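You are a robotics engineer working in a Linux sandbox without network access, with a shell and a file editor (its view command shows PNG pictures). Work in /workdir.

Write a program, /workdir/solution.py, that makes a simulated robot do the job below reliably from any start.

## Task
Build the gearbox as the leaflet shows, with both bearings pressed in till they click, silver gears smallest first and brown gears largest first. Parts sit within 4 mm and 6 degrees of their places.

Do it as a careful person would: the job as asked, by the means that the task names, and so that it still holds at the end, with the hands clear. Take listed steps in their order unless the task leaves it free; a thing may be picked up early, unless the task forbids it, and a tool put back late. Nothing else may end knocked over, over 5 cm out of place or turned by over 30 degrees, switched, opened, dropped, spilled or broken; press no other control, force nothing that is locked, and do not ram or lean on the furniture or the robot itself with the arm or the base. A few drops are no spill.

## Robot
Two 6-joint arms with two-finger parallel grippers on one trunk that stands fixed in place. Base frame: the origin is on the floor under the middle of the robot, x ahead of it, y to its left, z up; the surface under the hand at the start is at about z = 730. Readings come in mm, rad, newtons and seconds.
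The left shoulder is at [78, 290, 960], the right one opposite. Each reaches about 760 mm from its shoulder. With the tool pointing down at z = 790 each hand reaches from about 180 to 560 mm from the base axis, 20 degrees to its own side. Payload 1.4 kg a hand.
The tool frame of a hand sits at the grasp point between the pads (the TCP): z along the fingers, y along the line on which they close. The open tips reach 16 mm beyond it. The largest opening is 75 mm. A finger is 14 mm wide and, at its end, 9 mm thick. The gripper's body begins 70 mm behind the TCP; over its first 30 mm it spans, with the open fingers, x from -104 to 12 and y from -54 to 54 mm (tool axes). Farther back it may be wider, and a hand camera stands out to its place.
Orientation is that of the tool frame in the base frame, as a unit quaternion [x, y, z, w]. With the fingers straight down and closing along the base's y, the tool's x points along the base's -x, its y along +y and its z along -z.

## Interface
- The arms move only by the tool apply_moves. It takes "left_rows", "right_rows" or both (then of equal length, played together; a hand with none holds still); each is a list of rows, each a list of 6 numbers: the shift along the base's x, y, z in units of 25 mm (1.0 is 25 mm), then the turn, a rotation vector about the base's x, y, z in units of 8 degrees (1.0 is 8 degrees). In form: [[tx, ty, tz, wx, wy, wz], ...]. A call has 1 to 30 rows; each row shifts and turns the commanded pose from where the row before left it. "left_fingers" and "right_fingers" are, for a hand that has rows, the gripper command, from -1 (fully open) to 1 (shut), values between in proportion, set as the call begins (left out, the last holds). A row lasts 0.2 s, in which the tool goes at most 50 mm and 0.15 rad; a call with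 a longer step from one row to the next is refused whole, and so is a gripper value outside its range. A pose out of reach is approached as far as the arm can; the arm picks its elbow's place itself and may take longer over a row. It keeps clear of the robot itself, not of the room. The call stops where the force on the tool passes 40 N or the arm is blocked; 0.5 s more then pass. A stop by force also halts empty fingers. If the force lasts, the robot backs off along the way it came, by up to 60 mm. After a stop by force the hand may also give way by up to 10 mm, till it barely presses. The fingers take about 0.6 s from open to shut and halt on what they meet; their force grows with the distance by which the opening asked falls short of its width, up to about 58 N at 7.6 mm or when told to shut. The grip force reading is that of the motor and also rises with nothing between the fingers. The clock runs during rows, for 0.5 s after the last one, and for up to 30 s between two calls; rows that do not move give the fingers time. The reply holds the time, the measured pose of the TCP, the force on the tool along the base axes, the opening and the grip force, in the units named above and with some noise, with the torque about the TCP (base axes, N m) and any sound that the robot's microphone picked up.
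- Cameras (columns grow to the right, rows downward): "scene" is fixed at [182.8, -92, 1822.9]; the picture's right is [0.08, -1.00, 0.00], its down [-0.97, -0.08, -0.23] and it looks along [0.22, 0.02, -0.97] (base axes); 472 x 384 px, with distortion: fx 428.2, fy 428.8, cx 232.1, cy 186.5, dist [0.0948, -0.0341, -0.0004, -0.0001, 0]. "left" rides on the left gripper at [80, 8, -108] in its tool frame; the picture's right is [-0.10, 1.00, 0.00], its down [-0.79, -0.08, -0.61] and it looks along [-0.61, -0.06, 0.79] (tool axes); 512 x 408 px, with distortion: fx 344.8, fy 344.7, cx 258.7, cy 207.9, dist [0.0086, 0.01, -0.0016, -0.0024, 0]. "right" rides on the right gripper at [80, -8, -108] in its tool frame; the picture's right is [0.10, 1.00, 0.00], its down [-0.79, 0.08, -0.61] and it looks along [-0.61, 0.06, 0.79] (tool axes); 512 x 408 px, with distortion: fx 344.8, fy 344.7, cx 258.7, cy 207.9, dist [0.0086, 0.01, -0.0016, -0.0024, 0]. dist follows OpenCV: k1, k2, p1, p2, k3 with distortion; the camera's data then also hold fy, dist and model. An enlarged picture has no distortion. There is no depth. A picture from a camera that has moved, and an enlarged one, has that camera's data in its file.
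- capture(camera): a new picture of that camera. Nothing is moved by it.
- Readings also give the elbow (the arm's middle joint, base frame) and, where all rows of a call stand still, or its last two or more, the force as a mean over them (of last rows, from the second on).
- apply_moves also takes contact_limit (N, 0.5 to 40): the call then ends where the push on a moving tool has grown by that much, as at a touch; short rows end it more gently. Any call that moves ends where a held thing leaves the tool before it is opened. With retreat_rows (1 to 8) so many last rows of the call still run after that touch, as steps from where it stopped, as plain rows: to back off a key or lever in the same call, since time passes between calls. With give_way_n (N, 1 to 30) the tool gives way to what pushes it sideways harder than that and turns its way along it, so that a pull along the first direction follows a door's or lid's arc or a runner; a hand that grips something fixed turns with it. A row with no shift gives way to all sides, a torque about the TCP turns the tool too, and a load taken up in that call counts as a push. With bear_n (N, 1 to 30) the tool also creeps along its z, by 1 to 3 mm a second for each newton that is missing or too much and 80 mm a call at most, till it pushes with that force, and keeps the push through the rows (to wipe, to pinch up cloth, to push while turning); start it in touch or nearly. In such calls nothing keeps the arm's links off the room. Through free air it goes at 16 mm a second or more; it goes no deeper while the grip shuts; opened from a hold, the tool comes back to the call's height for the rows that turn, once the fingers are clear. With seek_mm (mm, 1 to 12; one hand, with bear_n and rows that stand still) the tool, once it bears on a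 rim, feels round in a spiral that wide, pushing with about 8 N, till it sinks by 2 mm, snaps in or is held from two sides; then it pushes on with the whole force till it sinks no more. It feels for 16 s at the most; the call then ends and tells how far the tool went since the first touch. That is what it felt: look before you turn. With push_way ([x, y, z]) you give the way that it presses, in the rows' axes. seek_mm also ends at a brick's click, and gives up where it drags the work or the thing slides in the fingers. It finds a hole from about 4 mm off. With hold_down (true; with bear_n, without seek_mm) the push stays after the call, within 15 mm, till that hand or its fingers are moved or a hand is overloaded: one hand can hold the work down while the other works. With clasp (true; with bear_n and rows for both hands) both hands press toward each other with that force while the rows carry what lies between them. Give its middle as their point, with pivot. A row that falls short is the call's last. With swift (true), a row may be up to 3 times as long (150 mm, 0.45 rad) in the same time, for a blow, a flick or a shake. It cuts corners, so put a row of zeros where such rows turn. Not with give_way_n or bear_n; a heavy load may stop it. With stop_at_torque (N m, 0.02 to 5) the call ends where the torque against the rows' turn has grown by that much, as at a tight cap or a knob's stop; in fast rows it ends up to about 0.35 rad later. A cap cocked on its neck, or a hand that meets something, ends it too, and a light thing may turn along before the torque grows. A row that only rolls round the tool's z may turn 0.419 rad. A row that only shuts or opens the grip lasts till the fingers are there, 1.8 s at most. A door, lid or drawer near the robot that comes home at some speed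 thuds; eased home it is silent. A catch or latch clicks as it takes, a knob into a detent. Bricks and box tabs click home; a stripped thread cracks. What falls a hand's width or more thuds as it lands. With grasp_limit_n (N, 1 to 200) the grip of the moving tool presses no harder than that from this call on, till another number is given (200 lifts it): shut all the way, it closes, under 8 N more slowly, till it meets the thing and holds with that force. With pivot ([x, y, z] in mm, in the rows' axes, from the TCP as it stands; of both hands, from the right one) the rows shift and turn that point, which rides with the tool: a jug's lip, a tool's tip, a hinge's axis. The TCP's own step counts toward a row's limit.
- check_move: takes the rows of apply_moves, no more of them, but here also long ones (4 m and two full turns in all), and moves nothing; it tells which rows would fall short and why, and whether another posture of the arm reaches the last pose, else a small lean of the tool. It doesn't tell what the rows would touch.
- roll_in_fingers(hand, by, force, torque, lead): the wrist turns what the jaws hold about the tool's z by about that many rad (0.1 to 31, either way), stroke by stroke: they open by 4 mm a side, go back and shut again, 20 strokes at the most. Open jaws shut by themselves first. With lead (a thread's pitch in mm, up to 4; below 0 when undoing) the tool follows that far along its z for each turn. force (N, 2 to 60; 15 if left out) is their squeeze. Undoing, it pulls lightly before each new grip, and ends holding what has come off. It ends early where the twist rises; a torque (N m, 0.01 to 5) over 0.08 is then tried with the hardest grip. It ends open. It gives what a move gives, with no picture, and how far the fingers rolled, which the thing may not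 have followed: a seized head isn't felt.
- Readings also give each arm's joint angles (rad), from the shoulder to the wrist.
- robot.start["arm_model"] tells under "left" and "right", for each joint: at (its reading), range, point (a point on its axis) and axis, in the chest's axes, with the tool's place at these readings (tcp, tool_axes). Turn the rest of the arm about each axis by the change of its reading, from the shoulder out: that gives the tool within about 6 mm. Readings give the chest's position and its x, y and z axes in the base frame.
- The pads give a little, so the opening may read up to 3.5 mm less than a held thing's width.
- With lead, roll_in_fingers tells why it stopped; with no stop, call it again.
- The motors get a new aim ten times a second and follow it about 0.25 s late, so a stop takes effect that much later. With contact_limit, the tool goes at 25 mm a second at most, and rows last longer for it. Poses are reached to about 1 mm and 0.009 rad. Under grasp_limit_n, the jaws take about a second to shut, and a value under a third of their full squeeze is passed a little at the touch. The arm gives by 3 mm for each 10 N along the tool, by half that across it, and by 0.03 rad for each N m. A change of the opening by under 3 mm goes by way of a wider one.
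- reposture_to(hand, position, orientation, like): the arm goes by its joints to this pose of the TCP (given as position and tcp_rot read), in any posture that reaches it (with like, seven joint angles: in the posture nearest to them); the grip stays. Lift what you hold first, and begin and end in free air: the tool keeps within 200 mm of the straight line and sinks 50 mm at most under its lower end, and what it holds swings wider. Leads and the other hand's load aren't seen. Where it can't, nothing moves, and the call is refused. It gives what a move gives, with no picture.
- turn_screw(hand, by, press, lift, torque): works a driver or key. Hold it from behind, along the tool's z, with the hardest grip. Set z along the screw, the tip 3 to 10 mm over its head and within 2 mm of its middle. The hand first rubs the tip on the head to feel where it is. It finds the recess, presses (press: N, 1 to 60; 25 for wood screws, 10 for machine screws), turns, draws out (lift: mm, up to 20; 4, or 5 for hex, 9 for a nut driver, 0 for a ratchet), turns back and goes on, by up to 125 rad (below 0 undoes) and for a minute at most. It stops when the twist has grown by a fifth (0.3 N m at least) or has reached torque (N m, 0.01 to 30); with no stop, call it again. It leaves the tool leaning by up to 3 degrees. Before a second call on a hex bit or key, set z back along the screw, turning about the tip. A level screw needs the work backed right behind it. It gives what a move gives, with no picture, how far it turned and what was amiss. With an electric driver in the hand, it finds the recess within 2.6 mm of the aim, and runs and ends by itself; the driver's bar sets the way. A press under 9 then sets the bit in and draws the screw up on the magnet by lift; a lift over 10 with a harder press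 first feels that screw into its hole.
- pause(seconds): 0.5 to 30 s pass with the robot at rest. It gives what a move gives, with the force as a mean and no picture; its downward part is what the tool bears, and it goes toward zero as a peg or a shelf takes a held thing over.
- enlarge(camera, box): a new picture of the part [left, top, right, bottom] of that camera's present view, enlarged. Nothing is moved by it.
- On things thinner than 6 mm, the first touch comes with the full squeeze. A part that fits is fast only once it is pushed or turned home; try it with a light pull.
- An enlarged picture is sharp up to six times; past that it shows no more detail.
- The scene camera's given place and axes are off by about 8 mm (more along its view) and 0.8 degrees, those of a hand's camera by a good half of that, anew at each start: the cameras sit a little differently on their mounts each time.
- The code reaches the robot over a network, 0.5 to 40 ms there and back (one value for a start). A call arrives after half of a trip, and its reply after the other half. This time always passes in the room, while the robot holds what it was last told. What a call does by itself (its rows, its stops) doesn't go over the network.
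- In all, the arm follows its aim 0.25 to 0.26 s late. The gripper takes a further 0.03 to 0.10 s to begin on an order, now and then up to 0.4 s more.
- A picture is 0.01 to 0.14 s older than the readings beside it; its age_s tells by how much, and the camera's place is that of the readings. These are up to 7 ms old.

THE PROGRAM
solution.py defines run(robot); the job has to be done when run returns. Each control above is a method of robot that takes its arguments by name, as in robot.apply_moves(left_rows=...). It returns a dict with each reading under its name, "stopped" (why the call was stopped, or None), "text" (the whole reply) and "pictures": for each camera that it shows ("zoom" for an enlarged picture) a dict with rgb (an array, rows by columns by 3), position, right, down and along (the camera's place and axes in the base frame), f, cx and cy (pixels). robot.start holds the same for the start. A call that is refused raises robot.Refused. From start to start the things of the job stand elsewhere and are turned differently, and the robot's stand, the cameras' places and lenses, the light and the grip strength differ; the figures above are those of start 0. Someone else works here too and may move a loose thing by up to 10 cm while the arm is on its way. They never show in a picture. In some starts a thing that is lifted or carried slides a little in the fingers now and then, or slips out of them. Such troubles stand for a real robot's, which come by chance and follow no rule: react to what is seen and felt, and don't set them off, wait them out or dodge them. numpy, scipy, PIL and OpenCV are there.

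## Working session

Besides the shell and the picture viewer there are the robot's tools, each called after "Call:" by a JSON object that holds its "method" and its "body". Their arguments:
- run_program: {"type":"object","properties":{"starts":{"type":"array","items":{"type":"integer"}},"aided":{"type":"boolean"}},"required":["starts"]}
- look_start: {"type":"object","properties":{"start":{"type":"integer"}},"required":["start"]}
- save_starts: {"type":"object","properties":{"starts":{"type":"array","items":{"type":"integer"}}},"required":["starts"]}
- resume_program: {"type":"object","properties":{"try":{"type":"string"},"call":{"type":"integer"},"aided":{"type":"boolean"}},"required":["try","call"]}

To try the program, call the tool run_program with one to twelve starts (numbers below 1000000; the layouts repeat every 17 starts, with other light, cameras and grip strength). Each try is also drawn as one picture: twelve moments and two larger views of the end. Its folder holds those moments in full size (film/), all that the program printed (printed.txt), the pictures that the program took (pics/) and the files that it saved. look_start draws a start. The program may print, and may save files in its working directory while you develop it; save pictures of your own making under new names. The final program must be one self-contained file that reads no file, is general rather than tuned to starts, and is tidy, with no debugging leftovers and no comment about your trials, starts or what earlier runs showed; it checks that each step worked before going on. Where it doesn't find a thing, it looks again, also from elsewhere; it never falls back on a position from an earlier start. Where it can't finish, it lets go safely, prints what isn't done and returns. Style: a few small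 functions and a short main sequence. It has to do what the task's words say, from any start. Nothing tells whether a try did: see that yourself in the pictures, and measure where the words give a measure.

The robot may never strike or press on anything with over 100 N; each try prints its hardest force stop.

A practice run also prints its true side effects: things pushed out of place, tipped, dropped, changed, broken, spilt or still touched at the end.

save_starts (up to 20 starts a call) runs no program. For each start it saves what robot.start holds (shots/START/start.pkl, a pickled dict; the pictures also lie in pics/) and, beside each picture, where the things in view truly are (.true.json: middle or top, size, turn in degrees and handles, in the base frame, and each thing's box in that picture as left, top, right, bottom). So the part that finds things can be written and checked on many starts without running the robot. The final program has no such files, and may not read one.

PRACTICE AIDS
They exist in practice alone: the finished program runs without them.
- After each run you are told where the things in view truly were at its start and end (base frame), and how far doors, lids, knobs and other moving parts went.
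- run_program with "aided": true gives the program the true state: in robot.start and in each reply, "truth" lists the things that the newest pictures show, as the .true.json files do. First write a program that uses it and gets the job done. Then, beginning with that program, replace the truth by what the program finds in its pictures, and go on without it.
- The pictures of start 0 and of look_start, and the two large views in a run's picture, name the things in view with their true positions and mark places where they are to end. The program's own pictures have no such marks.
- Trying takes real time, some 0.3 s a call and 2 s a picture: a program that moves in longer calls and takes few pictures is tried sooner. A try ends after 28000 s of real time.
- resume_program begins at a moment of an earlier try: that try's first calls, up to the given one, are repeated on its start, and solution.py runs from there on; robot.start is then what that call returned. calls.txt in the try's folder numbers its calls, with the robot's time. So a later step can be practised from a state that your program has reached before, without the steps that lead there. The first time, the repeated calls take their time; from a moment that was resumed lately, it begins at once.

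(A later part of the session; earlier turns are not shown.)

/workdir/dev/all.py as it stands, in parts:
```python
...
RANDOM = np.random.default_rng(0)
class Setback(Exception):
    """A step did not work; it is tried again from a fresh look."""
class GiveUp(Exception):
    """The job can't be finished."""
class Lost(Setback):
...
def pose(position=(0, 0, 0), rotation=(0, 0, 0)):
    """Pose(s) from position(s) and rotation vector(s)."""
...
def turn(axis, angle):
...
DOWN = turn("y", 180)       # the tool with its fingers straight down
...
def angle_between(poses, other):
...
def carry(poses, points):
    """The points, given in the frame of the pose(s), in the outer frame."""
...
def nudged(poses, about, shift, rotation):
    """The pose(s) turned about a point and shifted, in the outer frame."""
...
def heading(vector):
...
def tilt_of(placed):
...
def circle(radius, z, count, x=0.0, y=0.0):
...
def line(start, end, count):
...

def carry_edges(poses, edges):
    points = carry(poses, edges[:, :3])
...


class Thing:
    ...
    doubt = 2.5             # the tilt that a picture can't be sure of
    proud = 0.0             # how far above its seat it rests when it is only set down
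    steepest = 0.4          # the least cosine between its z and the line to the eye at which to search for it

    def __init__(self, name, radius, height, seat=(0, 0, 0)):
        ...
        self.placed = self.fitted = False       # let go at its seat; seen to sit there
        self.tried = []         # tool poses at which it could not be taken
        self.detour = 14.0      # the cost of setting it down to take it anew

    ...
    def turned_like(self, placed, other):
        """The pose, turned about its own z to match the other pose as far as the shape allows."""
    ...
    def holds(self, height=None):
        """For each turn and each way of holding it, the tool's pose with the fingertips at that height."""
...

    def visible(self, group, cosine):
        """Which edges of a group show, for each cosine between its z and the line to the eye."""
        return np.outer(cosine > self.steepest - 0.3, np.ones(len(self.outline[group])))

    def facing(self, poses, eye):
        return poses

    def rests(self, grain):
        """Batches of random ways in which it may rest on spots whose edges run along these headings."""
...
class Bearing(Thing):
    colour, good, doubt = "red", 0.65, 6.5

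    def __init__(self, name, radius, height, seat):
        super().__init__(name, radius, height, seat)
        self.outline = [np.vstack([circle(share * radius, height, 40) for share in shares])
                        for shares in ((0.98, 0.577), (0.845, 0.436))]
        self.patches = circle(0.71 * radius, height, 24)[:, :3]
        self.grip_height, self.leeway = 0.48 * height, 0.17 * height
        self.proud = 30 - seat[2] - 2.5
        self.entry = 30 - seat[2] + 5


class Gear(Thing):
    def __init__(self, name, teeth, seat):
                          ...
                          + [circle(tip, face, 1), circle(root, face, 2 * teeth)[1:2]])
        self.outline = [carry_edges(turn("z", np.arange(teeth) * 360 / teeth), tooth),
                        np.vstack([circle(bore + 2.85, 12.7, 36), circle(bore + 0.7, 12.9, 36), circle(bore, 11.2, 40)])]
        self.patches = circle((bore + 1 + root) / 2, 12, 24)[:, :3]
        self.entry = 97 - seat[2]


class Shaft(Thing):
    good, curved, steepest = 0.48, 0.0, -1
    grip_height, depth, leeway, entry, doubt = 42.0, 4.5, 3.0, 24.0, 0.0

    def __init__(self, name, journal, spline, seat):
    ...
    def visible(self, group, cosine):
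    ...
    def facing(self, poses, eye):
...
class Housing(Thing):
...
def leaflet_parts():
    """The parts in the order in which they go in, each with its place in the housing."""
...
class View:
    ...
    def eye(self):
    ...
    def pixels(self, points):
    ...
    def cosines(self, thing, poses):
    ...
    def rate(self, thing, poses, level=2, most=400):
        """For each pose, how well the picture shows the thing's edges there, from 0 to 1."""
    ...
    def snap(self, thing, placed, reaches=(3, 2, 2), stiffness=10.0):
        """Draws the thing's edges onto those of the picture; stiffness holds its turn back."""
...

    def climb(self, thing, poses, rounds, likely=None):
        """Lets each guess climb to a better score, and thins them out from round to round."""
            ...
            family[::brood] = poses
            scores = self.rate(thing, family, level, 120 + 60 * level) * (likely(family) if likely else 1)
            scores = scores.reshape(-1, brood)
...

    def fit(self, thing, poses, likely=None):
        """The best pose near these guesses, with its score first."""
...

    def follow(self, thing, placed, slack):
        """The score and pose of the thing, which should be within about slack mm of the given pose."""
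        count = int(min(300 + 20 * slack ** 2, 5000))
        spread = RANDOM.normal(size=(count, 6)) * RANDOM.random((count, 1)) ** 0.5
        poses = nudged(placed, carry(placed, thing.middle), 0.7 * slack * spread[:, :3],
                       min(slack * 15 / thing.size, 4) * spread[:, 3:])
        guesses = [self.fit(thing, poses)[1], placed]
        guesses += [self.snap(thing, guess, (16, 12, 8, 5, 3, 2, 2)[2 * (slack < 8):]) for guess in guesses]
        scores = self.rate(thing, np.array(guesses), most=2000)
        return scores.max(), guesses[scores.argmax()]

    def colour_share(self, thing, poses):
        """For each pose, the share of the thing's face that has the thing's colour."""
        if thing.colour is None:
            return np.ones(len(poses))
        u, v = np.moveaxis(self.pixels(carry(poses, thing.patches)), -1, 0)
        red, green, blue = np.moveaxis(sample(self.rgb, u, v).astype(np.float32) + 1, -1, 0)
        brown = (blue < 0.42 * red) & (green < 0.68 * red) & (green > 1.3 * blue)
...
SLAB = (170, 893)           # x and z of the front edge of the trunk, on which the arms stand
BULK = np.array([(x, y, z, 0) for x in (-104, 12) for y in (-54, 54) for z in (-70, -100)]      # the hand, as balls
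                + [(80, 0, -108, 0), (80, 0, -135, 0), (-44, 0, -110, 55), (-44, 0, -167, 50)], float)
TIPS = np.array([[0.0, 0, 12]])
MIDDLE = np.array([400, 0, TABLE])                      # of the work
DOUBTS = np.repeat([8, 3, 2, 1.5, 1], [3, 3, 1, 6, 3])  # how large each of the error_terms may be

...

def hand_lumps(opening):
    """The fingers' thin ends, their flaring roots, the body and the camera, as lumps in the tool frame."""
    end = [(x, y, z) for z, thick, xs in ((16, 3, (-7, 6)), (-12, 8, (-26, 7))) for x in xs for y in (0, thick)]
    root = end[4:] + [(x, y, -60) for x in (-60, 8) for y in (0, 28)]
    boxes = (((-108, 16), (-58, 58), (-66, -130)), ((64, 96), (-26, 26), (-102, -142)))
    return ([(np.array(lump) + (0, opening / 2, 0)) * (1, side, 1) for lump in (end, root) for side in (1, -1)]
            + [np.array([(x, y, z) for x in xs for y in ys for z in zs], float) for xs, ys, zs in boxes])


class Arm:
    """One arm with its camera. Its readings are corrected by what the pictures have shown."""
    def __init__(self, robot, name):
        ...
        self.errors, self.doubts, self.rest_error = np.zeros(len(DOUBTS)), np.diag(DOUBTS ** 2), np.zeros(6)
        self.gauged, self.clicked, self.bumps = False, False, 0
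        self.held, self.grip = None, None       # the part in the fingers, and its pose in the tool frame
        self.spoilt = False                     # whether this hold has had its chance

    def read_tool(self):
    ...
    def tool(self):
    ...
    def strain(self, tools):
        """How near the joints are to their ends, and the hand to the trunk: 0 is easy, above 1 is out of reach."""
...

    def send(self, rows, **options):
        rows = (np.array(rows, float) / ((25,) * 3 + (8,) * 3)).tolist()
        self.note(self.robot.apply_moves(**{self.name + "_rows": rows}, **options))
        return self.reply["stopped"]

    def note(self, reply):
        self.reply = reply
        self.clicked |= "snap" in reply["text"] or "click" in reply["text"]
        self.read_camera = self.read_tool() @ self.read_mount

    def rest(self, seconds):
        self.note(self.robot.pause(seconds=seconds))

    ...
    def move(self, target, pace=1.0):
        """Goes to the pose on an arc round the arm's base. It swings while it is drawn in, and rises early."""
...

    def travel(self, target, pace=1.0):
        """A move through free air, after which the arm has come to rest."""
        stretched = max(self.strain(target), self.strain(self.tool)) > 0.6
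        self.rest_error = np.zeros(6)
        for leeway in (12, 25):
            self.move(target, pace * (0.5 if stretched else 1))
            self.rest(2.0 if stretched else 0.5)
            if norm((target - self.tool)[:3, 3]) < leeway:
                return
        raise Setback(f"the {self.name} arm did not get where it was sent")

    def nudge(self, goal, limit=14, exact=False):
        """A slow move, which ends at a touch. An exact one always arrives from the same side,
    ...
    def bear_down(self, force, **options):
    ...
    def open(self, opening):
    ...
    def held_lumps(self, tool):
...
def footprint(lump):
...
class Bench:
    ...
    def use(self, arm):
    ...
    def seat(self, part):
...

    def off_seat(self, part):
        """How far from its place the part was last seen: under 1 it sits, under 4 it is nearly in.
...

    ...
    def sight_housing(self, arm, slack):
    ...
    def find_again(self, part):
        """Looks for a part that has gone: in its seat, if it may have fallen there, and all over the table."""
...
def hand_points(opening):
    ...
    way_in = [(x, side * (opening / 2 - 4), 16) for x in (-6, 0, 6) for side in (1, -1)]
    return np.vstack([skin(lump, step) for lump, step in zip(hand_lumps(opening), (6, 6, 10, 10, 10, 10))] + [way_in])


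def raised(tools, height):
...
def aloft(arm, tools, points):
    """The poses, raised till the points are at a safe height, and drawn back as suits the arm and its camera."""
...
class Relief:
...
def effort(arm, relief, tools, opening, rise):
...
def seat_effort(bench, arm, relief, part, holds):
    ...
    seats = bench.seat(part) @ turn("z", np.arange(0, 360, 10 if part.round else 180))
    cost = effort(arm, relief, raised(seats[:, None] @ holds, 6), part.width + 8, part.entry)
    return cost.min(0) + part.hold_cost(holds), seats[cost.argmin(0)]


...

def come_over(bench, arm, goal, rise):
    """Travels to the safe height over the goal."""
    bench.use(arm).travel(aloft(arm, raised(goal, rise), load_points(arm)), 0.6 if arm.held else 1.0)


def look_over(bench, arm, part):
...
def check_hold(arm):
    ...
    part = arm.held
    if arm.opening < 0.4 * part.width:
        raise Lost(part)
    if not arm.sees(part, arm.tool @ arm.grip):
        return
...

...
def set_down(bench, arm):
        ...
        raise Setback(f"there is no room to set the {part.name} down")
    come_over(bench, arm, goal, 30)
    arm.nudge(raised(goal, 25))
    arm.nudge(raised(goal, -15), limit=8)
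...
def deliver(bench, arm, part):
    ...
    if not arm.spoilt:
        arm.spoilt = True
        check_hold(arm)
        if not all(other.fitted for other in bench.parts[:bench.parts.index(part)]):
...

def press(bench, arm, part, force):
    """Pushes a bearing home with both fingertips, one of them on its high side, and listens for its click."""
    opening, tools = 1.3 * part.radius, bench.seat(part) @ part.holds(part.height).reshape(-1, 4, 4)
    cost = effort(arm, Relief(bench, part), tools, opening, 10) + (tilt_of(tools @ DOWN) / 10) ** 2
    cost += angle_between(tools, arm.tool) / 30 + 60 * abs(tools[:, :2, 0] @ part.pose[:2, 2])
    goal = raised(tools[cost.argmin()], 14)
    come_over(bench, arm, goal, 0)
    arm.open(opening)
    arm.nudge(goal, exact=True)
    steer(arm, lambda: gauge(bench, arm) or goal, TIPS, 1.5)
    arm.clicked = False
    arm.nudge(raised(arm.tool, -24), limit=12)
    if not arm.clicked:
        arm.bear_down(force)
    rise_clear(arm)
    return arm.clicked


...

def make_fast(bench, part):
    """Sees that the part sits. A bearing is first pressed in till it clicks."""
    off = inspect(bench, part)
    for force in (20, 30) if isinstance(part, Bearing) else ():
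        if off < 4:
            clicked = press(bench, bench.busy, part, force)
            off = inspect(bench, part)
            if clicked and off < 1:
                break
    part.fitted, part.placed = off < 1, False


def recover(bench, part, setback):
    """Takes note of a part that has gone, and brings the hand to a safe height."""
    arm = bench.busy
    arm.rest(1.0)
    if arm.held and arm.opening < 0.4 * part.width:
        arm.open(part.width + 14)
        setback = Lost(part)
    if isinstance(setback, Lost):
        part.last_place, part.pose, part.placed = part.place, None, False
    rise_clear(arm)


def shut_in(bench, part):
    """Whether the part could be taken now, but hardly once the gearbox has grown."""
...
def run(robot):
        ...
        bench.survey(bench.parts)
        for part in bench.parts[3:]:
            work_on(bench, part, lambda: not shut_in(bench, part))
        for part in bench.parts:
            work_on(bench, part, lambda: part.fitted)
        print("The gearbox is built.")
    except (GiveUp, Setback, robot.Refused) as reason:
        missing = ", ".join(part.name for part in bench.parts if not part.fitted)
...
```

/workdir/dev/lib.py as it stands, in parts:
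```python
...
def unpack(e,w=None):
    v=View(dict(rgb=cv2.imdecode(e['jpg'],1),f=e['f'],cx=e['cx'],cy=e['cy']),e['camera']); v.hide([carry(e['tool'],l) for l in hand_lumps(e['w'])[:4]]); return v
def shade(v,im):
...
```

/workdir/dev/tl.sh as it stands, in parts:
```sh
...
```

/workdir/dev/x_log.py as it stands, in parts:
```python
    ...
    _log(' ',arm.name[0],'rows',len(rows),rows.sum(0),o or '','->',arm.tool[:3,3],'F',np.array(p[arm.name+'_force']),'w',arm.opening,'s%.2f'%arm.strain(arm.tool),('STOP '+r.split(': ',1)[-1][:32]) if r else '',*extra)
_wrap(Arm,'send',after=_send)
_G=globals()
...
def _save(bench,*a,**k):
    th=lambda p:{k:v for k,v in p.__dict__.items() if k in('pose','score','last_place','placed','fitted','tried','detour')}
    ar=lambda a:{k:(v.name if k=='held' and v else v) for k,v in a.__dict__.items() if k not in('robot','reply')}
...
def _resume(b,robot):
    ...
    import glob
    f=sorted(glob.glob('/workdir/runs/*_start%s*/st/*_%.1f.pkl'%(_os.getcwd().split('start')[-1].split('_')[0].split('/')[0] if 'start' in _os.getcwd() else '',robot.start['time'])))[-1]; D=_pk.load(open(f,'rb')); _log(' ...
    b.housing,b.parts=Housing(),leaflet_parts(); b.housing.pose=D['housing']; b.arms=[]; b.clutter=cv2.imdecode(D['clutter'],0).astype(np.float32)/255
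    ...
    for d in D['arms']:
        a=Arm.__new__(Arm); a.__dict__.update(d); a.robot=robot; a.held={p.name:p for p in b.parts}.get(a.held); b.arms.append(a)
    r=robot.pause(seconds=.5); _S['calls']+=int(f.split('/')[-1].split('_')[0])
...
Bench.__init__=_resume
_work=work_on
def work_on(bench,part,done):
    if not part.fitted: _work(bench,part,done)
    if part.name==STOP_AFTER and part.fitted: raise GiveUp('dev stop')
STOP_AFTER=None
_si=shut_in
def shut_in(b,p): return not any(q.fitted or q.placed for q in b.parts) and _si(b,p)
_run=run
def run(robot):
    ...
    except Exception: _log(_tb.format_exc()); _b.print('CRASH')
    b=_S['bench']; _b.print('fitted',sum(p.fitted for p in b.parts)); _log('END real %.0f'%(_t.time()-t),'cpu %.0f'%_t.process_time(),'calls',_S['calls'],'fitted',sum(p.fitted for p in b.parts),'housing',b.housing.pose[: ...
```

```bash
cd /workdir; dev/tl.sh 024_start5 465 880 | grep -E "==|plan|PRINT|hold|fingers 1|MISFIT|STOP|steer" | cut -c1-150;  dev/tl.sh 024_start5 505 515 | grep see; dev/tl.sh 024_start5 795 802 | grep see
```

```text
 485.2 steer off 1.40
 492.7 r rows 5 fingers 1 -> [245.7 7.8 749.7] F [-1.7 -0.8 1.3] w 38.4 s0.99 
 497.3 == deliver right large bearing calls 305
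 497.3 hold large bearing [2.8 0.1 16.9] slant 35.2 side -0.0 w 38.4
 497.3 == place right large bearing calls 306
 514.4 PRINT Trying again: can't tell how the large bearing sits in the fingers.
 519.8 == deliver right large bearing calls 315
 519.8 == set_down right calls 315
 538.2 r rows 9 [5.7 2. -38.4 0.7 -1. 0.7] L8 -> [377.2 -376.1 748. ] F [0.4 1.9 1.7] w 38.4 s0.00 STOP force
 545.1 == pick large bearing calls 323
 545.1 plan large bearing cost 0.7 right slant 0 off 0 pitch 1 head -35 at [382. -381.8 732.8]
 549.8 plan large bearing cost 1.6 right slant 0 off 0 pitch 0 head -65 at [382.1 -381.5 732.4]
 567.1 steer off 1.01
 570.5 r rows 5 fingers 1 -> [381.9 -380. 746.8] F [-1.6 0.8 2.8] w 38.5 s0.00 
 575.5 == deliver right large bearing calls 340
 575.5 hold large bearing [1. 0.2 14.9] slant -0.0 side 0.0 w 38.5
 575.5 == place right large bearing calls 341
 589.0 hold large bearing [1. 0.3 15. ] slant -0.0 side 0.0 w 38.5
 591.1 steer off 0.40
 593.0 r rows 5 [0. 0. -21. -0. -0. 0.] L15 -> [337.9 -99.5 777. ] F [-2.5 -1. 1.3] w 38.5 s0.00 STOP force
 616.6 == make_fast large bearing calls 356
 616.6 == inspect large bearing calls 356
 616.6 MISFIT large bearing True [-0.1 0.4 0.3] 0.0
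 616.6 == press right large bearing calls 358
 628.9 steer off 1.32
 631.1 r rows 6 [0. 0. -24. 0. -0. 0.] L12 -> [336.4 -99.5 779.3] F [-2.4 -2. -0.6] w 25.6 s0.00 STOP force heard: snap
 635.1 == inspect large bearing calls 369
 635.1 MISFIT large bearing True [-0.1 0. -0.5] 0.0
 635.1 == pick silver shaft calls 371
 635.1 plan silver shaft cost 18.3 left slant 120 off 2 pitch 27 head 11 at [458.6 40.5 744.9]
 654.2 plan silver shaft cost 16.8 left slant 120 off 1 pitch 21 head -2 at [462.5 34.8 750.1]
 672.5 steer off 0.43
 676.2 l rows 5 fingers 1 -> [462.8 32.4 755.4] F [-3.1 3. 1.7] w 14.9 s0.00 
 681.1 == deliver left silver shaft calls 393
 681.1 hold silver shaft [2.2 -0.2 12. ] slant 120.1 side -0.8 w 14.9
 681.1 == set_down left calls 394
 697.5 l rows 10 [1.4 0.8 -41.1 0.4 -0.3 -0. ] L8 -> [368.5 243.5 750.4] F [-1. -1.1 2.3] w 15.0 s0.00 STOP force
 704.3 == pick silver shaft calls 402
 704.3 plan silver shaft cost 28.6 left slant 100 off 1 pitch 7 head -1 at [368.8 243. 739. ]
 708.1 plan silver shaft cost 30.4 left slant 90 off 0 pitch 5 head 0 at [363.4 240.9 738.6]
 722.8 steer off 0.60
 726.4 l rows 5 fingers 1 -> [369.8 240.1 747.4] F [0.8 1.2 2.3] w 15.1 s0.00 
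 731.3 == deliver left silver shaft calls 419
 731.3 hold silver shaft [2.3 0. 10.7] slant 89.7 side -0.2 w 15.1
 731.3 == set_down left calls 420
 745.9 l rows 10 [0.4 1.3 -42.9 0.1 0.2 -0.2] L8 -> [358.2 257.1 748.5] F [2.6 -0.9 1.3] w 15.1 s0.00 STOP force
 752.7 == pick silver shaft calls 428
 752.7 plan silver shaft cost 19.2 left slant 65 off 1 pitch 29 head -20 at [352.4 258.9 738.2]
 755.7 plan silver shaft cost 22.3 left slant 65 off 1 pitch 29 head -18 at [353. 259.6 737.9]
 770.8 steer off 0.80
 774.9 l rows 5 fingers 1 -> [358.2 255.9 750.3] F [-1.8 1.2 4.6] w 15.2 s0.00 
 780.7 == deliver left silver shaft calls 445
 780.7 hold silver shaft [0.7 0.1 12.4] slant 64.9 side -0.5 w 15.2
 780.7 == place left silver shaft calls 446
 801.5 PRINT Trying again: can't tell how the silver shaft sits in the fingers.
 806.3 == deliver left silver shaft calls 458
 806.3 == set_down left calls 458
 824.7 l rows 9 [0.5 -1.4 -37.3 -0.5 -1. -0.7] L8 -> [512.4 258.3 778.9] F [-3.8 -0.3 9.8] w 15.2 s0.02 STOP force
 830.9 == pick silver shaft calls 466
 830.9 plan silver shaft cost 3.2 left slant 20 off 3 pitch 23 head -4 at [523.7 258.9 770.6]
 838.6 plan silver shaft cost 1.7 left slant 20 off 3 pitch 21 head 1 at [522. 257.1 767. ]
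 851.2 steer off 0.79
 856.0 l rows 5 fingers 1 -> [522.8 255.8 780.8] F [-4.3 0. 1.2] w 15.5 s0.00 
 860.9 == deliver left silver shaft calls 485
 860.9 hold silver shaft [3.7 0.1 10.8] slant 19.7 side 0.2 w 15.5
 860.9 == place left silver shaft calls 486
 874.9 hold silver shaft [3.4 0.1 11.1] slant 19.9 side 0.0 w 15.5
 877.0 steer off 0.53
 879.8 l rows 8 [0. 0. -32. 0. 0. 0.] L15 -> [337.8 -53.8 797.3] F [1.7 -1.5 6.2] w 15.5 s0.00 STOP force
 506.5 see#88 housing 0.75 c1.0 [339. -77.2 749.4] d [1.5 -0.6 -0.6] tilt 0.1
 514.4 see#89 large bearing 0.32 c0.4 [336.9 -99.9 776.1] d [0.1 1.1 -1.1] tilt 1.7
 514.4 see#89 large bearing 0.31 c0.4 [336.9 -99.8 776.1] d [0.1 1.2 -1.1] tilt 1.6
 795.0 see#126 housing 0.18 c1.0 [337.6 -97. 762.9] d [0.1 -20.3 12.9] tilt 10.3
 801.5 see#127 silver shaft 0.31 c1.0 [332.5 -54.9 820.9] d [-0.6 -0. 0.1] tilt 0.9
 801.5 see#127 silver shaft 0.33 c1.0 [331.2 -66.4 824.6] d [-1.9 -11.5 3.8] tilt 1.7
```

```bash
cd /workdir/dev; cat > ../solution.py <<'E'
import numpy as np, os
def run(robot):
    print(os.getcwd(), robot.start['time'], list(robot.start.keys()))
    print(robot.start['right_joint angles'], robot.start['right_elbow'], robot.start['right_position'], robot.start['right_tcp_rot'])
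    rows=[[-1.9/25,25.3/25,-15.1/25,2.9/8,-1.4/8,1.2/8]]
    print(robot.check_move(right_rows=rows)['text'][:600])
    r=robot.apply_moves(right_rows=rows); print(r['text'][:120], r['stopped'], [l for l in r['text'].split('\n') if not l.startswith(('time','left','right','chest','picture'))])
    e=robot.enlarge(camera='right',box=[0,0,510,408]); print(list(e.keys()), e['text'][:200])
    for k in (1,2,3): 
        print(robot.check_move(right_rows=[[[1,0,0,0,0,0],[0,1,0,0,0,0],[0,0,-1,0,0,0]][k-1]])['text'][:300])
E
```

```text
(no output)
```

Call:
{"method": "resume_program", "body": {"try": "024_start5", "call": 95}}

```text
start 5: the program ran to its end; ended at 139 s after 6 calls; force stops 0; side effects: none; picture: runs/026_start5/film.png
truly, at the start (base frame, mm): silver gear shaft middle [450.0, 55.0, 746.0], turned 74.0 degrees; small silver gear middle [250.0, 279.0, 736.0], turned 58.0 degrees; medium silver gear middle [301.0, -304.0, 736.0], turned 152.0 degrees; large silver gear middle [510.0, -290.0, 740.0], turned 103.0 degrees; brown gear shaft middle [311.0, -167.0, 777.0], turned -44.0 degrees; large brown gear middle [495.0, 92.0, 740.0], turned 114.0 degrees; medium brown gear middle [465.0, 172.0, 740.0], turned 60.0 degrees; small brown gear middle [487.0, -47.0, 740.0], turned 12.0 degrees; shaft bridge middle [231.0, -162.0, 736.0], turned 93.0 degrees; small red-sealed bearing middle [225.0, 203.0, 734.0], turned 145.0 degrees; large red-sealed bearing middle [226.0, 32.0, 736.0], turned -75.0 degrees; yellow bump stop middle [290.0, 430.0, 741.0], turned -90.0 degrees; black spring cap middle [390.0, 410.0, 739.0], turned -90.0 degrees; spring collar middle [290.0, 660.0, 739.0], turned -90.0 degrees; red shock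 spring middle [460.0, 650.0, 787.0], turned -90.0 degrees; long gear tray middle [498.0, -71.0, 735.0], turned -89.0 degrees
truly, at the end (base frame, mm): silver gear shaft middle [450.0, 55.0, 746.0], turned 74.0 degrees; small silver gear middle [250.0, 279.0, 736.0], turned 58.0 degrees; medium silver gear middle [301.0, -304.0, 736.0], turned 152.0 degrees; large silver gear middle [510.0, -290.0, 740.0], turned 103.0 degrees; brown gear shaft middle [311.0, -167.0, 777.0], turned -44.0 degrees; large brown gear middle [495.0, 92.0, 740.0], turned 114.0 degrees; medium brown gear middle [465.0, 172.0, 740.0], turned 60.0 degrees; small brown gear middle [487.0, -47.0, 740.0], turned 12.0 degrees; shaft bridge middle [231.0, -162.0, 736.0], turned 93.0 degrees; small red-sealed bearing middle [225.0, 203.0, 734.0], turned 145.0 degrees; shaft block middle [325.0, 153.0, 742.0], turned -90.0 degrees; yellow bump stop middle [290.0, 430.0, 741.0], turned -90.0 degrees; black spring cap middle [390.0, 410.0, 739.0], turned -90.0 degrees; spring collar middle [290.0, 660.0, 739.0], turned -90.0 degrees; long gear tray middle [498.0, -71.0, 735.0], turned -89.0 degrees; red shock spring middle [460.0, 650.0, 787.0], turned -90.0 degrees
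/workdir/runs/026_start5 137.4 ['stopped', 'text', 'time', 'left_position', 'left_tcp_rot', 'left_force', 'left_mean force', 'left_wrist_torque', 'left_width', 'left_gripper_force', 'left_joint angles', 'left_elbow', 'right_position', 'right_tcp_rot', 'right_force', 'right_mean force', 'right_wrist_torque', 'right_width', 'right_gripper_force', 'right_joint angles', 'right_elbow', 'chest position', 'chest axes', 'pictures', 'arm_model']
[1.246, 0.773, 0.0, 1.148, 1.009, 1.574, 0.031] [124.8, -109.1, 1147.3] [206.6, 138.2, 877.1] [-0.568, 0.817, 0.061, 0.086]
right hand would fall short: row 1 (row 1: the arm would meet the robot's body; short by 29.0 mm and 0.052 rad; no clear posture reaches the last pose from here; it does with the tool turned by [0.157, 0.471, 0.14] rad about the base axes)
time: 138.9
left_position: [189.2, 456.3, 1005.6]
left_tcp_rot: [-0.404, 0.915, 0.009, 0.021]
left_force: [-0.4, 0.2, -0 None []
['stopped', 'text', '1.01 times; it has an f, cx and cy of its own', 'pictures'] 1.01 times; it has an f, cx and cy of its own
every row is in reach
every row is in reach
right hand would fall short: row 1 (row 1: the arm would meet the robot's body; short by 25.0 mm and 0.0 rad; no clear posture reaches the last pose from here)
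```

```bash
cd /workdir/dev; cat > c14.py <<'E'
from lib import *
T=pose([206.6,138.2,877.1],Rotation.from_quat([-0.568,0.817,0.061,0.086]).as_rotvec(degrees=True))
print(carry(T,BULK[:,:3]))
s=pickle.load(open('/workdir/shots/5/start.pkl','rb'))
class R: start=s
a=Arm(R,'right'); print(a.strain(T)); print(s['arm_model']['right'])
E
python3 c14.py; ls -la *.pkl | head; grep -l check_move *.py; sed -n 1,40p x_probe.py | cut -c1-200
```

```text
[[ 287.68  200.92  967.23]
 [ 285.55  195.    996.57]
 [ 186.44  238.51  967.45]
 [ 184.3   232.6   996.78]
 [ 248.15   94.61  942.92]
 [ 246.02   88.69  972.26]
 [ 146.91  132.2   943.14]
 [ 144.77  126.29  972.47]
 [ 171.66   43.59  965.94]
 [ 169.73   38.27  992.34]
 [ 213.77  156.84  993.88]
 [ 209.71  145.61 1049.61]]
0.0
-rw-r--r-- 1 agent agent 36667054 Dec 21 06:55 G.pkl
-rw-r--r-- 1 agent agent   484764 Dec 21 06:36 K.pkl
-rw-r--r-- 1 agent agent    13012 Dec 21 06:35 P.pkl
-rw-r--r-- 1 agent agent     1082 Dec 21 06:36 P2.pkl
-rw-r--r-- 1 agent agent   899380 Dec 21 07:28 R260.pkl
-rw-r--r-- 1 agent agent    16832 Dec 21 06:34 V.pkl
-rw-r--r-- 1 agent agent     1418 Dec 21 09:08 best9.pkl
x_probe.py
import pickle
def run(robot):
    out=[]; arm=Arm(robot,'left'); T0=arm.read_tool(); R=np.random.default_rng(1)
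    while len(out)<900:
        T=pose((R.uniform(205,360),R.uniform(-200,380),R.uniform(745,880)))@turn('z',R.uniform(-180,180))@turn('y',-R.uniform(-35,70))@turn('x',R.normal(0,5))@DOWN
        P=carry(T,np.array([(-108,58,-66),(-108,-58,-66),(16,58,-66),(16,-58,-66),(80,0,-108),(-44,0,-167)]))
        if arm.strain(T)>.95 or P[:,0].min()>235 or P[:,2].min()<740: continue
        r=robot.check_move(left_rows=[np.r_[(T-T0)[:3,3]/25,rotation_of(T@inv(T0))/8].tolist()])
        out.append((T,r['text']))
    pickle.dump(out,open('probe.pkl','wb'))Traceback (most recent call last):
  File "/workdir/dev/c14.py", line 6, in <module>
    a=Arm(R,'right'); print(a.strain(T)); print(s['arm_model']['right'])
                                                ~^^^^^^^^^^^^^
KeyError: 'arm_model'
```

View /workdir/start0/pics/000_scene.png

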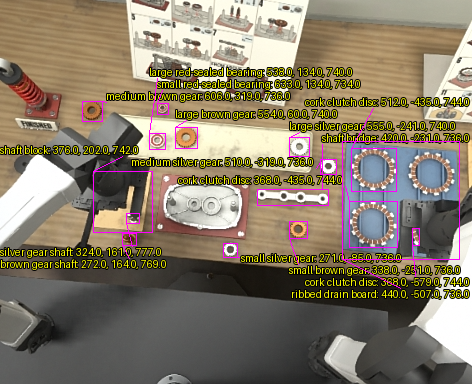

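```bash
cd /workdir/dev && cp -r ../src ../src_024 && python3 - <<'E'
from ed import *
# ---- models
sub('b','''    proud = 0.0             # how far above its seat it rests when it is only set down
''','''    lowered, caught = -6.0, 5.0     # heights over its seat: to which it is lowered, and under which it may be let go
    period = 720.0          # after this turn about its z it looks the same
''')
sub('b','''        self.tried = []         # tool poses at which it could not be taken
''','''        self.in_the_way = False                 # it has to be moved before its turn comes
        self.steps, self.tried = 0, []          # steps spent on it; tool poses at which it could not be taken
''')
func('b','visible','''    def visible(self, group, cosine):
        """Which edges of a group show, for each cosine between its z and the line to the eye."""
        on_side = self.round & (self.outline[group][:, 2] < 0.8 * self.height)
        return (cosine[:, None] > self.steepest - 0.35) & ~(on_side & (cosine[:, None] > 0.62))
''')
func('b','facing','''    def facing(self, poses, eye):
        """The same poses, with x as nearly toward the eye as the shape allows."""
        return poses @ turn("z", self.period * np.round(heading(carry(inv(poses), eye)) / self.period))
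''')
sub('b','''    def facing(self, poses, eye):
        return poses @ turn("z", heading(carry(inv(poses), eye)))

''','')
sub('b','''    colour, good, doubt = "red", 0.65, 6.5
''','''    colour, good, doubt, period = "red", 0.65, 6.5, 0.1
''')
sub('b','''        self.outline = [np.vstack([circle(share * radius, height, 40) for share in shares])
                        for shares in ((0.98, 0.577), (0.845, 0.436))]
''','''        side = [line((0, y, 0.5), (0, y, 0.8 * height), 10) for y in (radius, -radius)] + [front(circle(radius, 0.5, 60))]
        rings = [circle(share * radius, height, 40) for share in (0.98, 0.577, 0.845, 0.436)]
        self.outline = [np.vstack(rings[:2] + side), np.vstack(rings[2:])]
''')
sub('b','''        self.proud = 30 - seat[2] - 2.5
        self.entry = 30 - seat[2] + 5
''','''        self.entry, self.caught = 35 - seat[2], 29.5 - seat[2]
''')
sub('b','''        self.outline = [carry_edges(turn("z", np.arange(teeth) * 360 / teeth), tooth),
''','''        ridge = np.vstack([line((tip, y, 2), (tip, y, 11), 4) for y in (0.66, -0.66)] + [circle(tip, 1.5, 1)])
        self.period = 360 / teeth
        turns = turn("z", np.arange(teeth) * self.period)
        self.outline = [np.vstack([carry_edges(turns, tooth), front(carry_edges(turns, ridge))]),
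''')
sub('b','''        self.entry = 97 - seat[2]
''','''        self.entry, self.lowered, self.caught = 97 - seat[2], max(64 - seat[2], 2), 70 - seat[2]
''')
sub('b','''    good, curved, steepest = 0.48, 0.0, -1
    grip_height, depth, leeway, entry, doubt = 42.0, 4.5, 3.0, 24.0, 0.0
''','''    good, curved, steepest, period = 0.48, 0.0, -1, 0.1
    grip_height, depth, leeway, doubt = 42.0, 4.5, 3.0, 0.0
    entry, caught = 24.0, 10.0
''')
sub('b','''def carry_edges(''','''def front(edges):
    return edges[edges[:, 0] > 0.2 * abs(edges[:, 1])]


def carry_edges(''')
# ---- arm
sub('d','''BULK = np.array([(x, y, z, 0) for x in (-104, 12) for y in (-54, 54) for z in (-70, -100)]      # the hand, as balls
                + [(80, 0, -108, 0), (80, 0, -135, 0), (-44, 0, -110, 55), (-44, 0, -167, 50)], float)
''','''BULK = np.array([(x, y, z, 0) for x in (-104, 12) for y in (-54, 54) for z in (-70, -100)]      # the hand, as balls
                + [(0, 54, -30, 0), (0, -54, -30, 0), (80, 0, -108, 0), (80, 0, -135, 0)]
                + [(-44, 0, -110, 55), (-44, 0, -167, 50)], float)
FINGER = ((16, -7, 8), (4, -28, 8), (-12, -44, 15), (-60, -80, 28))     # z, the x of its back, its thickness
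''')
func('d','hand_lumps','''def hand_lumps(opening):
    """The fingers' sections, the gripper's body and its camera, as lumps of eight corners in the tool frame."""
    cuts = np.array([[(x, opening / 2 + y, z) for x in (back, 7) for y in (0, thick)] for z, back, thick in FINGER])
    boxes = (((-108, 16), (-58, 58), (-66, -130)), ((64, 96), (-26, 26), (-102, -142)))
    return ([np.vstack(ends) * (1, side, 1) for ends in zip(cuts, cuts[1:]) for side in (1, -1)]
            + [np.array([(x, y, z) for x in xs for y in ys for z in zs], float) for xs, ys, zs in boxes])
''')
sub('f','zip(hand_lumps(opening), (6, 6, 10, 10, 10, 10))','zip(hand_lumps(opening), [7] * 4 + [11] * 4)')
sub('d','''        self.gauged, self.clicked, self.bumps = False, False, 0
''','''        self.gauged, self.bumps = False, 0
        self.clicks = 0                         # bearings heard to snap in, less those heard to pop out
''')
func('d','send','''    def send(self, rows, **options):
        rows = (np.array(rows, float) / ((25,) * 3 + (8,) * 3)).tolist()
        self.note(self.robot.apply_moves(**{self.name + "_rows": rows}, **options))
        part = self.held
        if part and self.opening < 0.4 * part.width:
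            self.open(part.width + 14)
            raise Lost(part)
        return self.reply["stopped"]
''')
func('d','note','''    def note(self, reply):
        self.reply = reply
        self.read_camera = self.read_tool() @ self.read_mount
        heard = reply["text"].partition("heard:")[2].partition("\\n")[0]
        self.clicks += heard.count("snap") - heard.count("pop")
''')
func('d','travel','''    def travel(self, target, pace=1.0):
        """A move through free air, after which the arm has come to rest. Tells whether it got there."""
        stretched = max(self.strain(target), self.strain(self.tool)) > 0.6
        self.rest_error = np.zeros(6)
        for leeway in (12, 25):
            self.move(target, pace * (0.5 if stretched else 1))
            self.rest(2.0 if stretched else 0.5)
            if norm((target - self.tool)[:3, 3]) < leeway:
                return True
        return False
''')
# ---- bench
sub('e','''    def off_seat(self, part):''','''    def stack(self, y):
        """The parts on the axis at this y of the housing that are in it, from the bottom up."""
        return [part for part in self.parts if part.seat[1, 3] == y and (part.fitted or part.placed)]

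    def loose(self):
        """Whether there is a bearing in the housing that has not clicked, or has popped out since."""
        return sum(arm.clicks for arm in self.arms) < sum(part.fitted or part.placed for part in self.parts[:2])

    def next_part(self):
        waiting = [part for part in self.parts if part.in_the_way] + [part for part in self.parts if not part.fitted]
        return self.busy.held or next(iter(waiting), None)

    def off_seat(self, part):''')
# ---- plan
sub('f','raised(seats[:, None] @ holds, 6), part.width + 8, part.entry)','raised(seats[:, None] @ holds, low), part.width + 8, part.entry - low)')
sub('f','''180))
    cost = effort(arm, relief, raised(seats''','''180))
    low = max(part.lowered, 2)
    cost = effort(arm, relief, raised(seats''')
# ---- skills
func('g','come_over','''def come_over(bench, arm, goal, rise):
    """Travels to the safe height over the goal."""
    if not bench.use(arm).travel(aloft(arm, raised(goal, rise), load_points(arm)), 0.6 if arm.held else 1.0):
        raise Setback(f"the {arm.name} arm did not get where it was sent")
''')
sub('g','''    if arm.opening < 0.4 * part.width:
        raise Lost(part)
    if not arm.sees''','''    if not arm.sees''')
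func('g','gauge','''def gauged(bench, arm, goal):
    """Hands the goal back once the housing has shown where the tool truly is."""
    if not any(bench.sight_housing(arm, slack) for slack in (4, 12, 20)):
        raise Setback("lost sight of the housing")
    return goal
''')
func('g','place','''def lower(bench, arm, part, seated, width):
    """Lowers the part from over its seat, feeling round for it if need be. Tells whether it is caught there."""
    def miss():
        goal = gauged(bench, arm, seated)
        return (carry(arm.tool @ arm.grip, part.guides) - carry(goal @ arm.grip, part.guides)).mean(0)

    arm.nudge(raised(arm.tool, seated[2, 3] + part.lowered - arm.tool[2, 3]), limit=13)
    offset = miss()
    if isinstance(part, Bearing) or offset[2] > part.caught:
        arm.bear_down(15, seek_mm=width)
        offset = miss()
    return offset[2] < part.caught and norm(offset[:2]) < (2.2 if isinstance(part, Bearing) else 5)


def place(bench, arm, part, like):
    """Takes the held part to its seat, and lets go once it is caught there."""
    def over_seat(height):
        return raised(part.turned_like(bench.seat(part), like) @ inv(arm.grip), height)

    come_over(bench, arm, over_seat(0), part.entry)
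    arm.nudge(over_seat(part.entry + (4 if bench.sight_housing(arm, 10) else 14)), exact=True)
    for width in (6, 9, 9):
        check_hold(arm)
        if steer(arm, lambda: gauged(bench, arm, over_seat(part.entry)), carry(arm.grip, part.guides), 0.9, 6) > 4:
            continue
        if lower(bench, arm, part, over_seat(0), width):
            arm.open(part.width + 8)
            part.placed = True
            return rise_clear(arm)
        arm.move(raised(arm.tool, (over_seat(part.entry + 8) - arm.tool)[2, 3]), 0.2)
    for below in bench.stack(part.seat[1, 3])[-1:]:
        below.fitted, below.placed = False, True
    raise Setback(f"the {part.name} did not go in")
''')
sub('g','''    come_over(bench, arm, goal, 30)
''','''    cv2.fillConvexPoly(bench.clutter, footprint(np.vstack(arm.held_lumps(goal))), 1)
    come_over(bench, arm, goal, 30)
''')
sub('g','''        arm.spoilt = True
''','''        arm.spoilt, part.in_the_way = True, False
''')
func('g','press','''def press(bench, arm, part, force):
    """Pushes on a bearing with both fingertips, one of them on its high side, or on the top of its shaft."""
    opening = 1.3 * part.radius if isinstance(part, Bearing) else 0
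    tools = bench.seat(part) @ part.holds(part.height + part.depth).reshape(-1, 4, 4)
    cost = effort(arm, Relief(bench, part), raised(tools, 1), opening, 10) + (tilt_of(tools @ DOWN) / 10) ** 2
    cost += angle_between(tools, arm.tool) / 30 + 60 * abs(tools[:, :2, 0] @ part.pose[:2, 2])
    goal = raised(tools[cost.argmin()], 14)
    come_over(bench, arm, goal, 0)
    arm.open(opening)
    arm.nudge(goal, exact=True)
    steer(arm, lambda: gauged(bench, arm, goal), TIPS, 1.5)
    clicks = arm.clicks
    arm.nudge(raised(arm.tool, -24), limit=12)
    if arm.clicks <= clicks:
        arm.bear_down(force)
    rise_clear(arm)
''')
func('g','make_fast','''def make_fast(bench, part):
    """Sees that the part sits, and presses the bearings till each has clicked, this part's first."""
    off = inspect(bench, part)
    if off < 4 and bench.loose():
        y = part.seat[1, 3] or bench.parts[0].seat[1, 3]
        for force in (20, 30):
            for pressed in bench.stack(y)[:2][-1:] + bench.stack(-y)[:2][-1:]:
                if bench.loose():
                    press(bench, bench.busy, pressed, force)
        off = inspect(bench, part)
    part.fitted = off < 1 and not (isinstance(part, Bearing) and bench.loose() and part.steps < 12)
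    part.placed = False
''')
func('g','recover','''def recover(bench, part, setback):
    """Takes note of a part that has gone, and brings the hand to a safe height."""
    for _ in range(3):
        print(f"Trying again: {setback}.")
        if isinstance(setback, Lost) and part.pose is not None:
            part.last_place, part.pose, part.placed = part.place, None, False
        try:
            bench.busy.rest(1.0)
            return rise_clear(bench.busy)
        except Setback as further:
            setback = further
    raise GiveUp(f"the {bench.busy.name} arm is stuck")
''')
func('g','work_on','''def work_on(bench, part):
    """Does what the part needs next."""
    part.steps += 1
    if part.steps > 36:
        raise GiveUp(f"the {part.name} could not be brought to its place")
    try:
        if bench.busy.held:
            deliver(bench, bench.busy, part)
        elif part.pose is None:
            bench.find_again(part)
        elif part.placed:
            make_fast(bench, part)
        else:
            pick(bench, part)
    except Setback as setback:
        recover(bench, part, setback)
''')
sub('g','''        for part in bench.parts[3:]:
            work_on(bench, part, lambda: not shut_in(bench, part))
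        for part in bench.parts:
            work_on(bench, part, lambda: part.fitted)
        print("The gearbox is built.")
''','''        for part in bench.parts[3:]:
            part.in_the_way = shut_in(bench, part)
        while part := bench.next_part():
            work_on(bench, part)
        print("The gearbox is built" + (", but a bearing would not click." if bench.loose() else "."))
''')
# ---- dev logging
sub('x_log.py','''_work=work_on
def work_on(bench,part,done):
    if not part.fitted: _work(bench,part,done)
''','''_work=work_on
def work_on(bench,part):
    _work(bench,part)
''')
sub('x_log.py',"'tried','detour')","'tried','detour','in_the_way','steps')")
sub('x_log.py',"def shut_in(b,p): return not any(q.fitted or q.placed for q in b.parts) and _si(b,p)","def shut_in(b,p): return p.in_the_way if _S.get('resumed') else _si(b,p)")
sub('x_log.py',"_log('RESUME',f)","_log('RESUME',f); _S['resumed']=1")
sub('x_log.py',"a.robot=robot; a.held","a.robot=robot; a.clicks=d.get('clicks',OLD_CLICKS*(a.name=='left')); a.held")
sub('x_log.py',"STOP_AFTER=None","STOP_AFTER=None; OLD_CLICKS=0")
sub('x_log.py',"'fitted',sum(p.fitted for p in b.parts),'housing'","'fitted',sum(p.fitted for p in b.parts),'clicks',sum(a.clicks for a in b.arms),'housing'")
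sub('x_log.py',"_b.print('fitted',sum(p.fitted for p in b.parts))","_b.print('fitted',sum(p.fitted for p in b.parts),'loose',b.loose())")
sub('x_log.py',"""_wrap(Arm,'send',after=_send)""","""def _noted(r,arm,reply):
    if 'heard' in reply['text']: _log('SOUND',reply['text'].partition('heard:')[2].partition('\\n')[0],'clicks',arm.clicks)
_wrap(Arm,'note',after=_noted)
_wrap(Arm,'send',after=_send)""")
sub('lib.py',"hand_lumps(e['w'])[:4]","hand_lumps(e['w'])[:6]")
E
cat > c15.py <<'E'
# refit logged follow() calls: python3 c15.py RUN views...
from lib import *
run=sorted(glob.glob('/workdir/runs/'+sys.argv[1]+'*'))[-1]; P={p.name:p for p in leaflet_parts()+[Housing()]}; ims=[]
for n in sys.argv[2:]:
    v=unpack(pickle.load(open(f'{run}/v/{n}.pkl','rb'))); name,T,T0,sc,slack,sh=pickle.load(open(f'{run}/v/{n}.fit','rb')); th=P[name]
    R=[v.follow(th,T0,slack) for _ in range(4)]
    print(n,name,'cos %.2f old %.2f'%(v.cosines(th,T0[None])[0],sc),' | '.join('%.2f %s t%.0f'%(s,np.round(carry(t,th.middle)-carry(T0,th.middle),1),tilt_of(t)) for s,t in R))
    ims.append(draw(v,th,R[0][1]))
tile(ims,'/workdir/dev/t.png',3,1)
E
python3 c15.py 024_start13 163 168 173 178 183 188 191; python3 c15.py 024_start5 89
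```

```text
163 medium silver gear cos 0.32 old 0.15 0.45 [-1.4 -3.3  2.1] t1 | 0.52 [-0.1 -3.9 -1. ] t15 | 0.49 [15.4  1.2 -6.2] t15 | 0.46 [-1.6 -3.4  2.2] t1
168 medium silver gear cos 0.33 old 0.40 0.49 [-3.8 -4.4  0.6] t1 | 0.49 [-3.8 -4.4  0.6] t1 | 0.49 [-3.8 -4.4  0.6] t1 | 0.49 [-3.7 -4.4  0.5] t1
173 medium silver gear cos 0.31 old 0.26 0.52 [ 3.9 -4.3 -3.5] t14 | 0.44 [-2.4 -0.9  1.5] t1 | 0.46 [-1.8 -1.1  1.6] t0 | 0.44 [-2.3 -0.9  1.5] t1
178 medium silver gear cos 0.30 old 0.48 0.52 [-1.7 -4.   1.7] t1 | 0.52 [-1.7 -4.   1.7] t1 | 0.51 [-1.7 -4.   1.7] t1 | 0.52 [-1.7 -4.   1.7] t1
183 medium silver gear cos 0.34 old 0.49 0.51 [-2.1 -1.3  1.1] t1 | 0.50 [-2.  -1.4  1.1] t1 | 0.51 [-2.  -1.3  1.1] t1 | 0.51 [-2.  -1.3  1.1] t1
188 medium silver gear cos 0.35 old 0.51 0.53 [-1.9 -1.7  2.3] t2 | 0.55 [-1.9 -1.7  2.4] t2 | 0.53 [-2.  -1.6  2.4] t2 | 0.50 [-1.4 -1.6  2.3] t0
191 medium silver gear cos 0.34 old 0.45 0.49 [-4.  -0.4 -0.4] t1 | 0.49 [-3.9 -0.4 -0.4] t1 | 0.49 [-3.9 -0.4 -0.4] t1 | 0.49 [-3.8 -0.4 -0.5] t1
89 large bearing cos 0.38 old 0.31 0.34 [ 0.   1.  -1.1] t2 | 0.34 [ 0.1  1.  -1.1] t2 | 0.34 [ 0.   1.  -1.1] t2 | 0.34 [ 0.   1.  -1.1] t2
```

```bash
cd /workdir/dev && python3 - <<'E'
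from ed import *
func('c','follow','''    def follow(self, thing, placed, slack):
        """The score and pose of the thing, which should be within about slack mm of the given pose."""
        def likely(poses):
            """Seen from the side, a flatter outline would fit any streaks, so its tilt has to stay."""
            sideways = 1 - abs(self.cosines(thing, placed[None]))
            return 1 / (1 + (sideways * tilt_of(inv(placed) @ poses) / 12) ** 2)

        count = int(min(300 + 20 * slack ** 2, 5000))
        spread = RANDOM.normal(size=(count, 6)) * RANDOM.random((count, 1)) ** 0.5
        poses = nudged(placed, carry(placed, thing.middle), 0.7 * slack * spread[:, :3],
                       min(slack * 15 / thing.size, 4) * spread[:, 3:])
        guesses = [self.fit(thing, poses, likely)[1], placed]
        guesses += [self.snap(thing, guess, (16, 12, 8, 5, 3, 2, 2)[2 * (slack < 8):]) for guess in guesses]
        scores = self.rate(thing, np.array(guesses), most=2000)
        best = np.argmax(scores * likely(np.array(guesses)))
        return scores[best], guesses[best]
''')
sub('c','def climb(self, thing, poses, rounds, likely=None):','def climb(self, thing, poses, rounds, likely):')
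sub('c','* (likely(family) if likely else 1)','* likely(family)')
sub('c','def fit(self, thing, poses, likely=None):','def fit(self, thing, poses, likely):')
sub('c15.py',"ims.append(draw(v,th,R[0][1]))","im=draw(v,th,R[0][1],3); c=(v.pixels(carry(R[0][1],th.middle)[None])[0]*3).astype(int); ims.append(np.pad(im,((400,400),(400,400),(0,0)))[c[1]+150:c[1]+650,c[0]+25:c[0]+775].copy())")
sub('c15.py',"t.png',3,1)","t.png',2,1)")
E
python3 c15.py 024_start13 163 173 191 188; cp t.png t1.png; python3 c15.py 024_start5 89; python3 -c "
import cv2,numpy as np
a=cv2.imread('t1.png'); b=cv2.imread('t.png'); a[500:1000,750:1500]=b[:500,:750]; cv2.imwrite('t.png',a)"
```

```text
163 medium silver gear cos 0.32 old 0.15 0.45 [-1.4 -3.4  2.2] t1 | 0.45 [-1.4 -3.3  2.2] t1 | 0.45 [-1.4 -3.3  2.1] t1 | 0.46 [-1.5 -3.4  2.2] t1
173 medium silver gear cos 0.31 old 0.26 0.46 [-1.8 -1.1  1.6] t0 | 0.46 [-1.8 -1.1  1.6] t0 | 0.46 [-1.8 -1.1  1.6] t0 | 0.46 [-1.8 -1.1  1.6] t0
191 medium silver gear cos 0.34 old 0.45 0.49 [-3.8 -0.4 -0.5] t1 | 0.49 [-3.9 -0.4 -0.4] t1 | 0.49 [-4.  -0.4 -0.4] t1 | 0.49 [-3.9 -0.4 -0.4] t1
188 medium silver gear cos 0.35 old 0.51 0.50 [-1.8 -1.7  2.2] t1 | 0.51 [-1.6 -1.6  2.3] t1 | 0.50 [-1.8 -1.7  2.2] t1 | 0.49 [-1.2 -1.6  2.3] t0
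89 large bearing cos 0.38 old 0.31 0.34 [ 0.   0.9 -1. ] t1 | 0.34 [ 0.1  1.  -1.1] t2 | 0.34 [ 0.1  1.  -1.1] t2 | 0.34 [ 0.   1.  -1.1] t2
```

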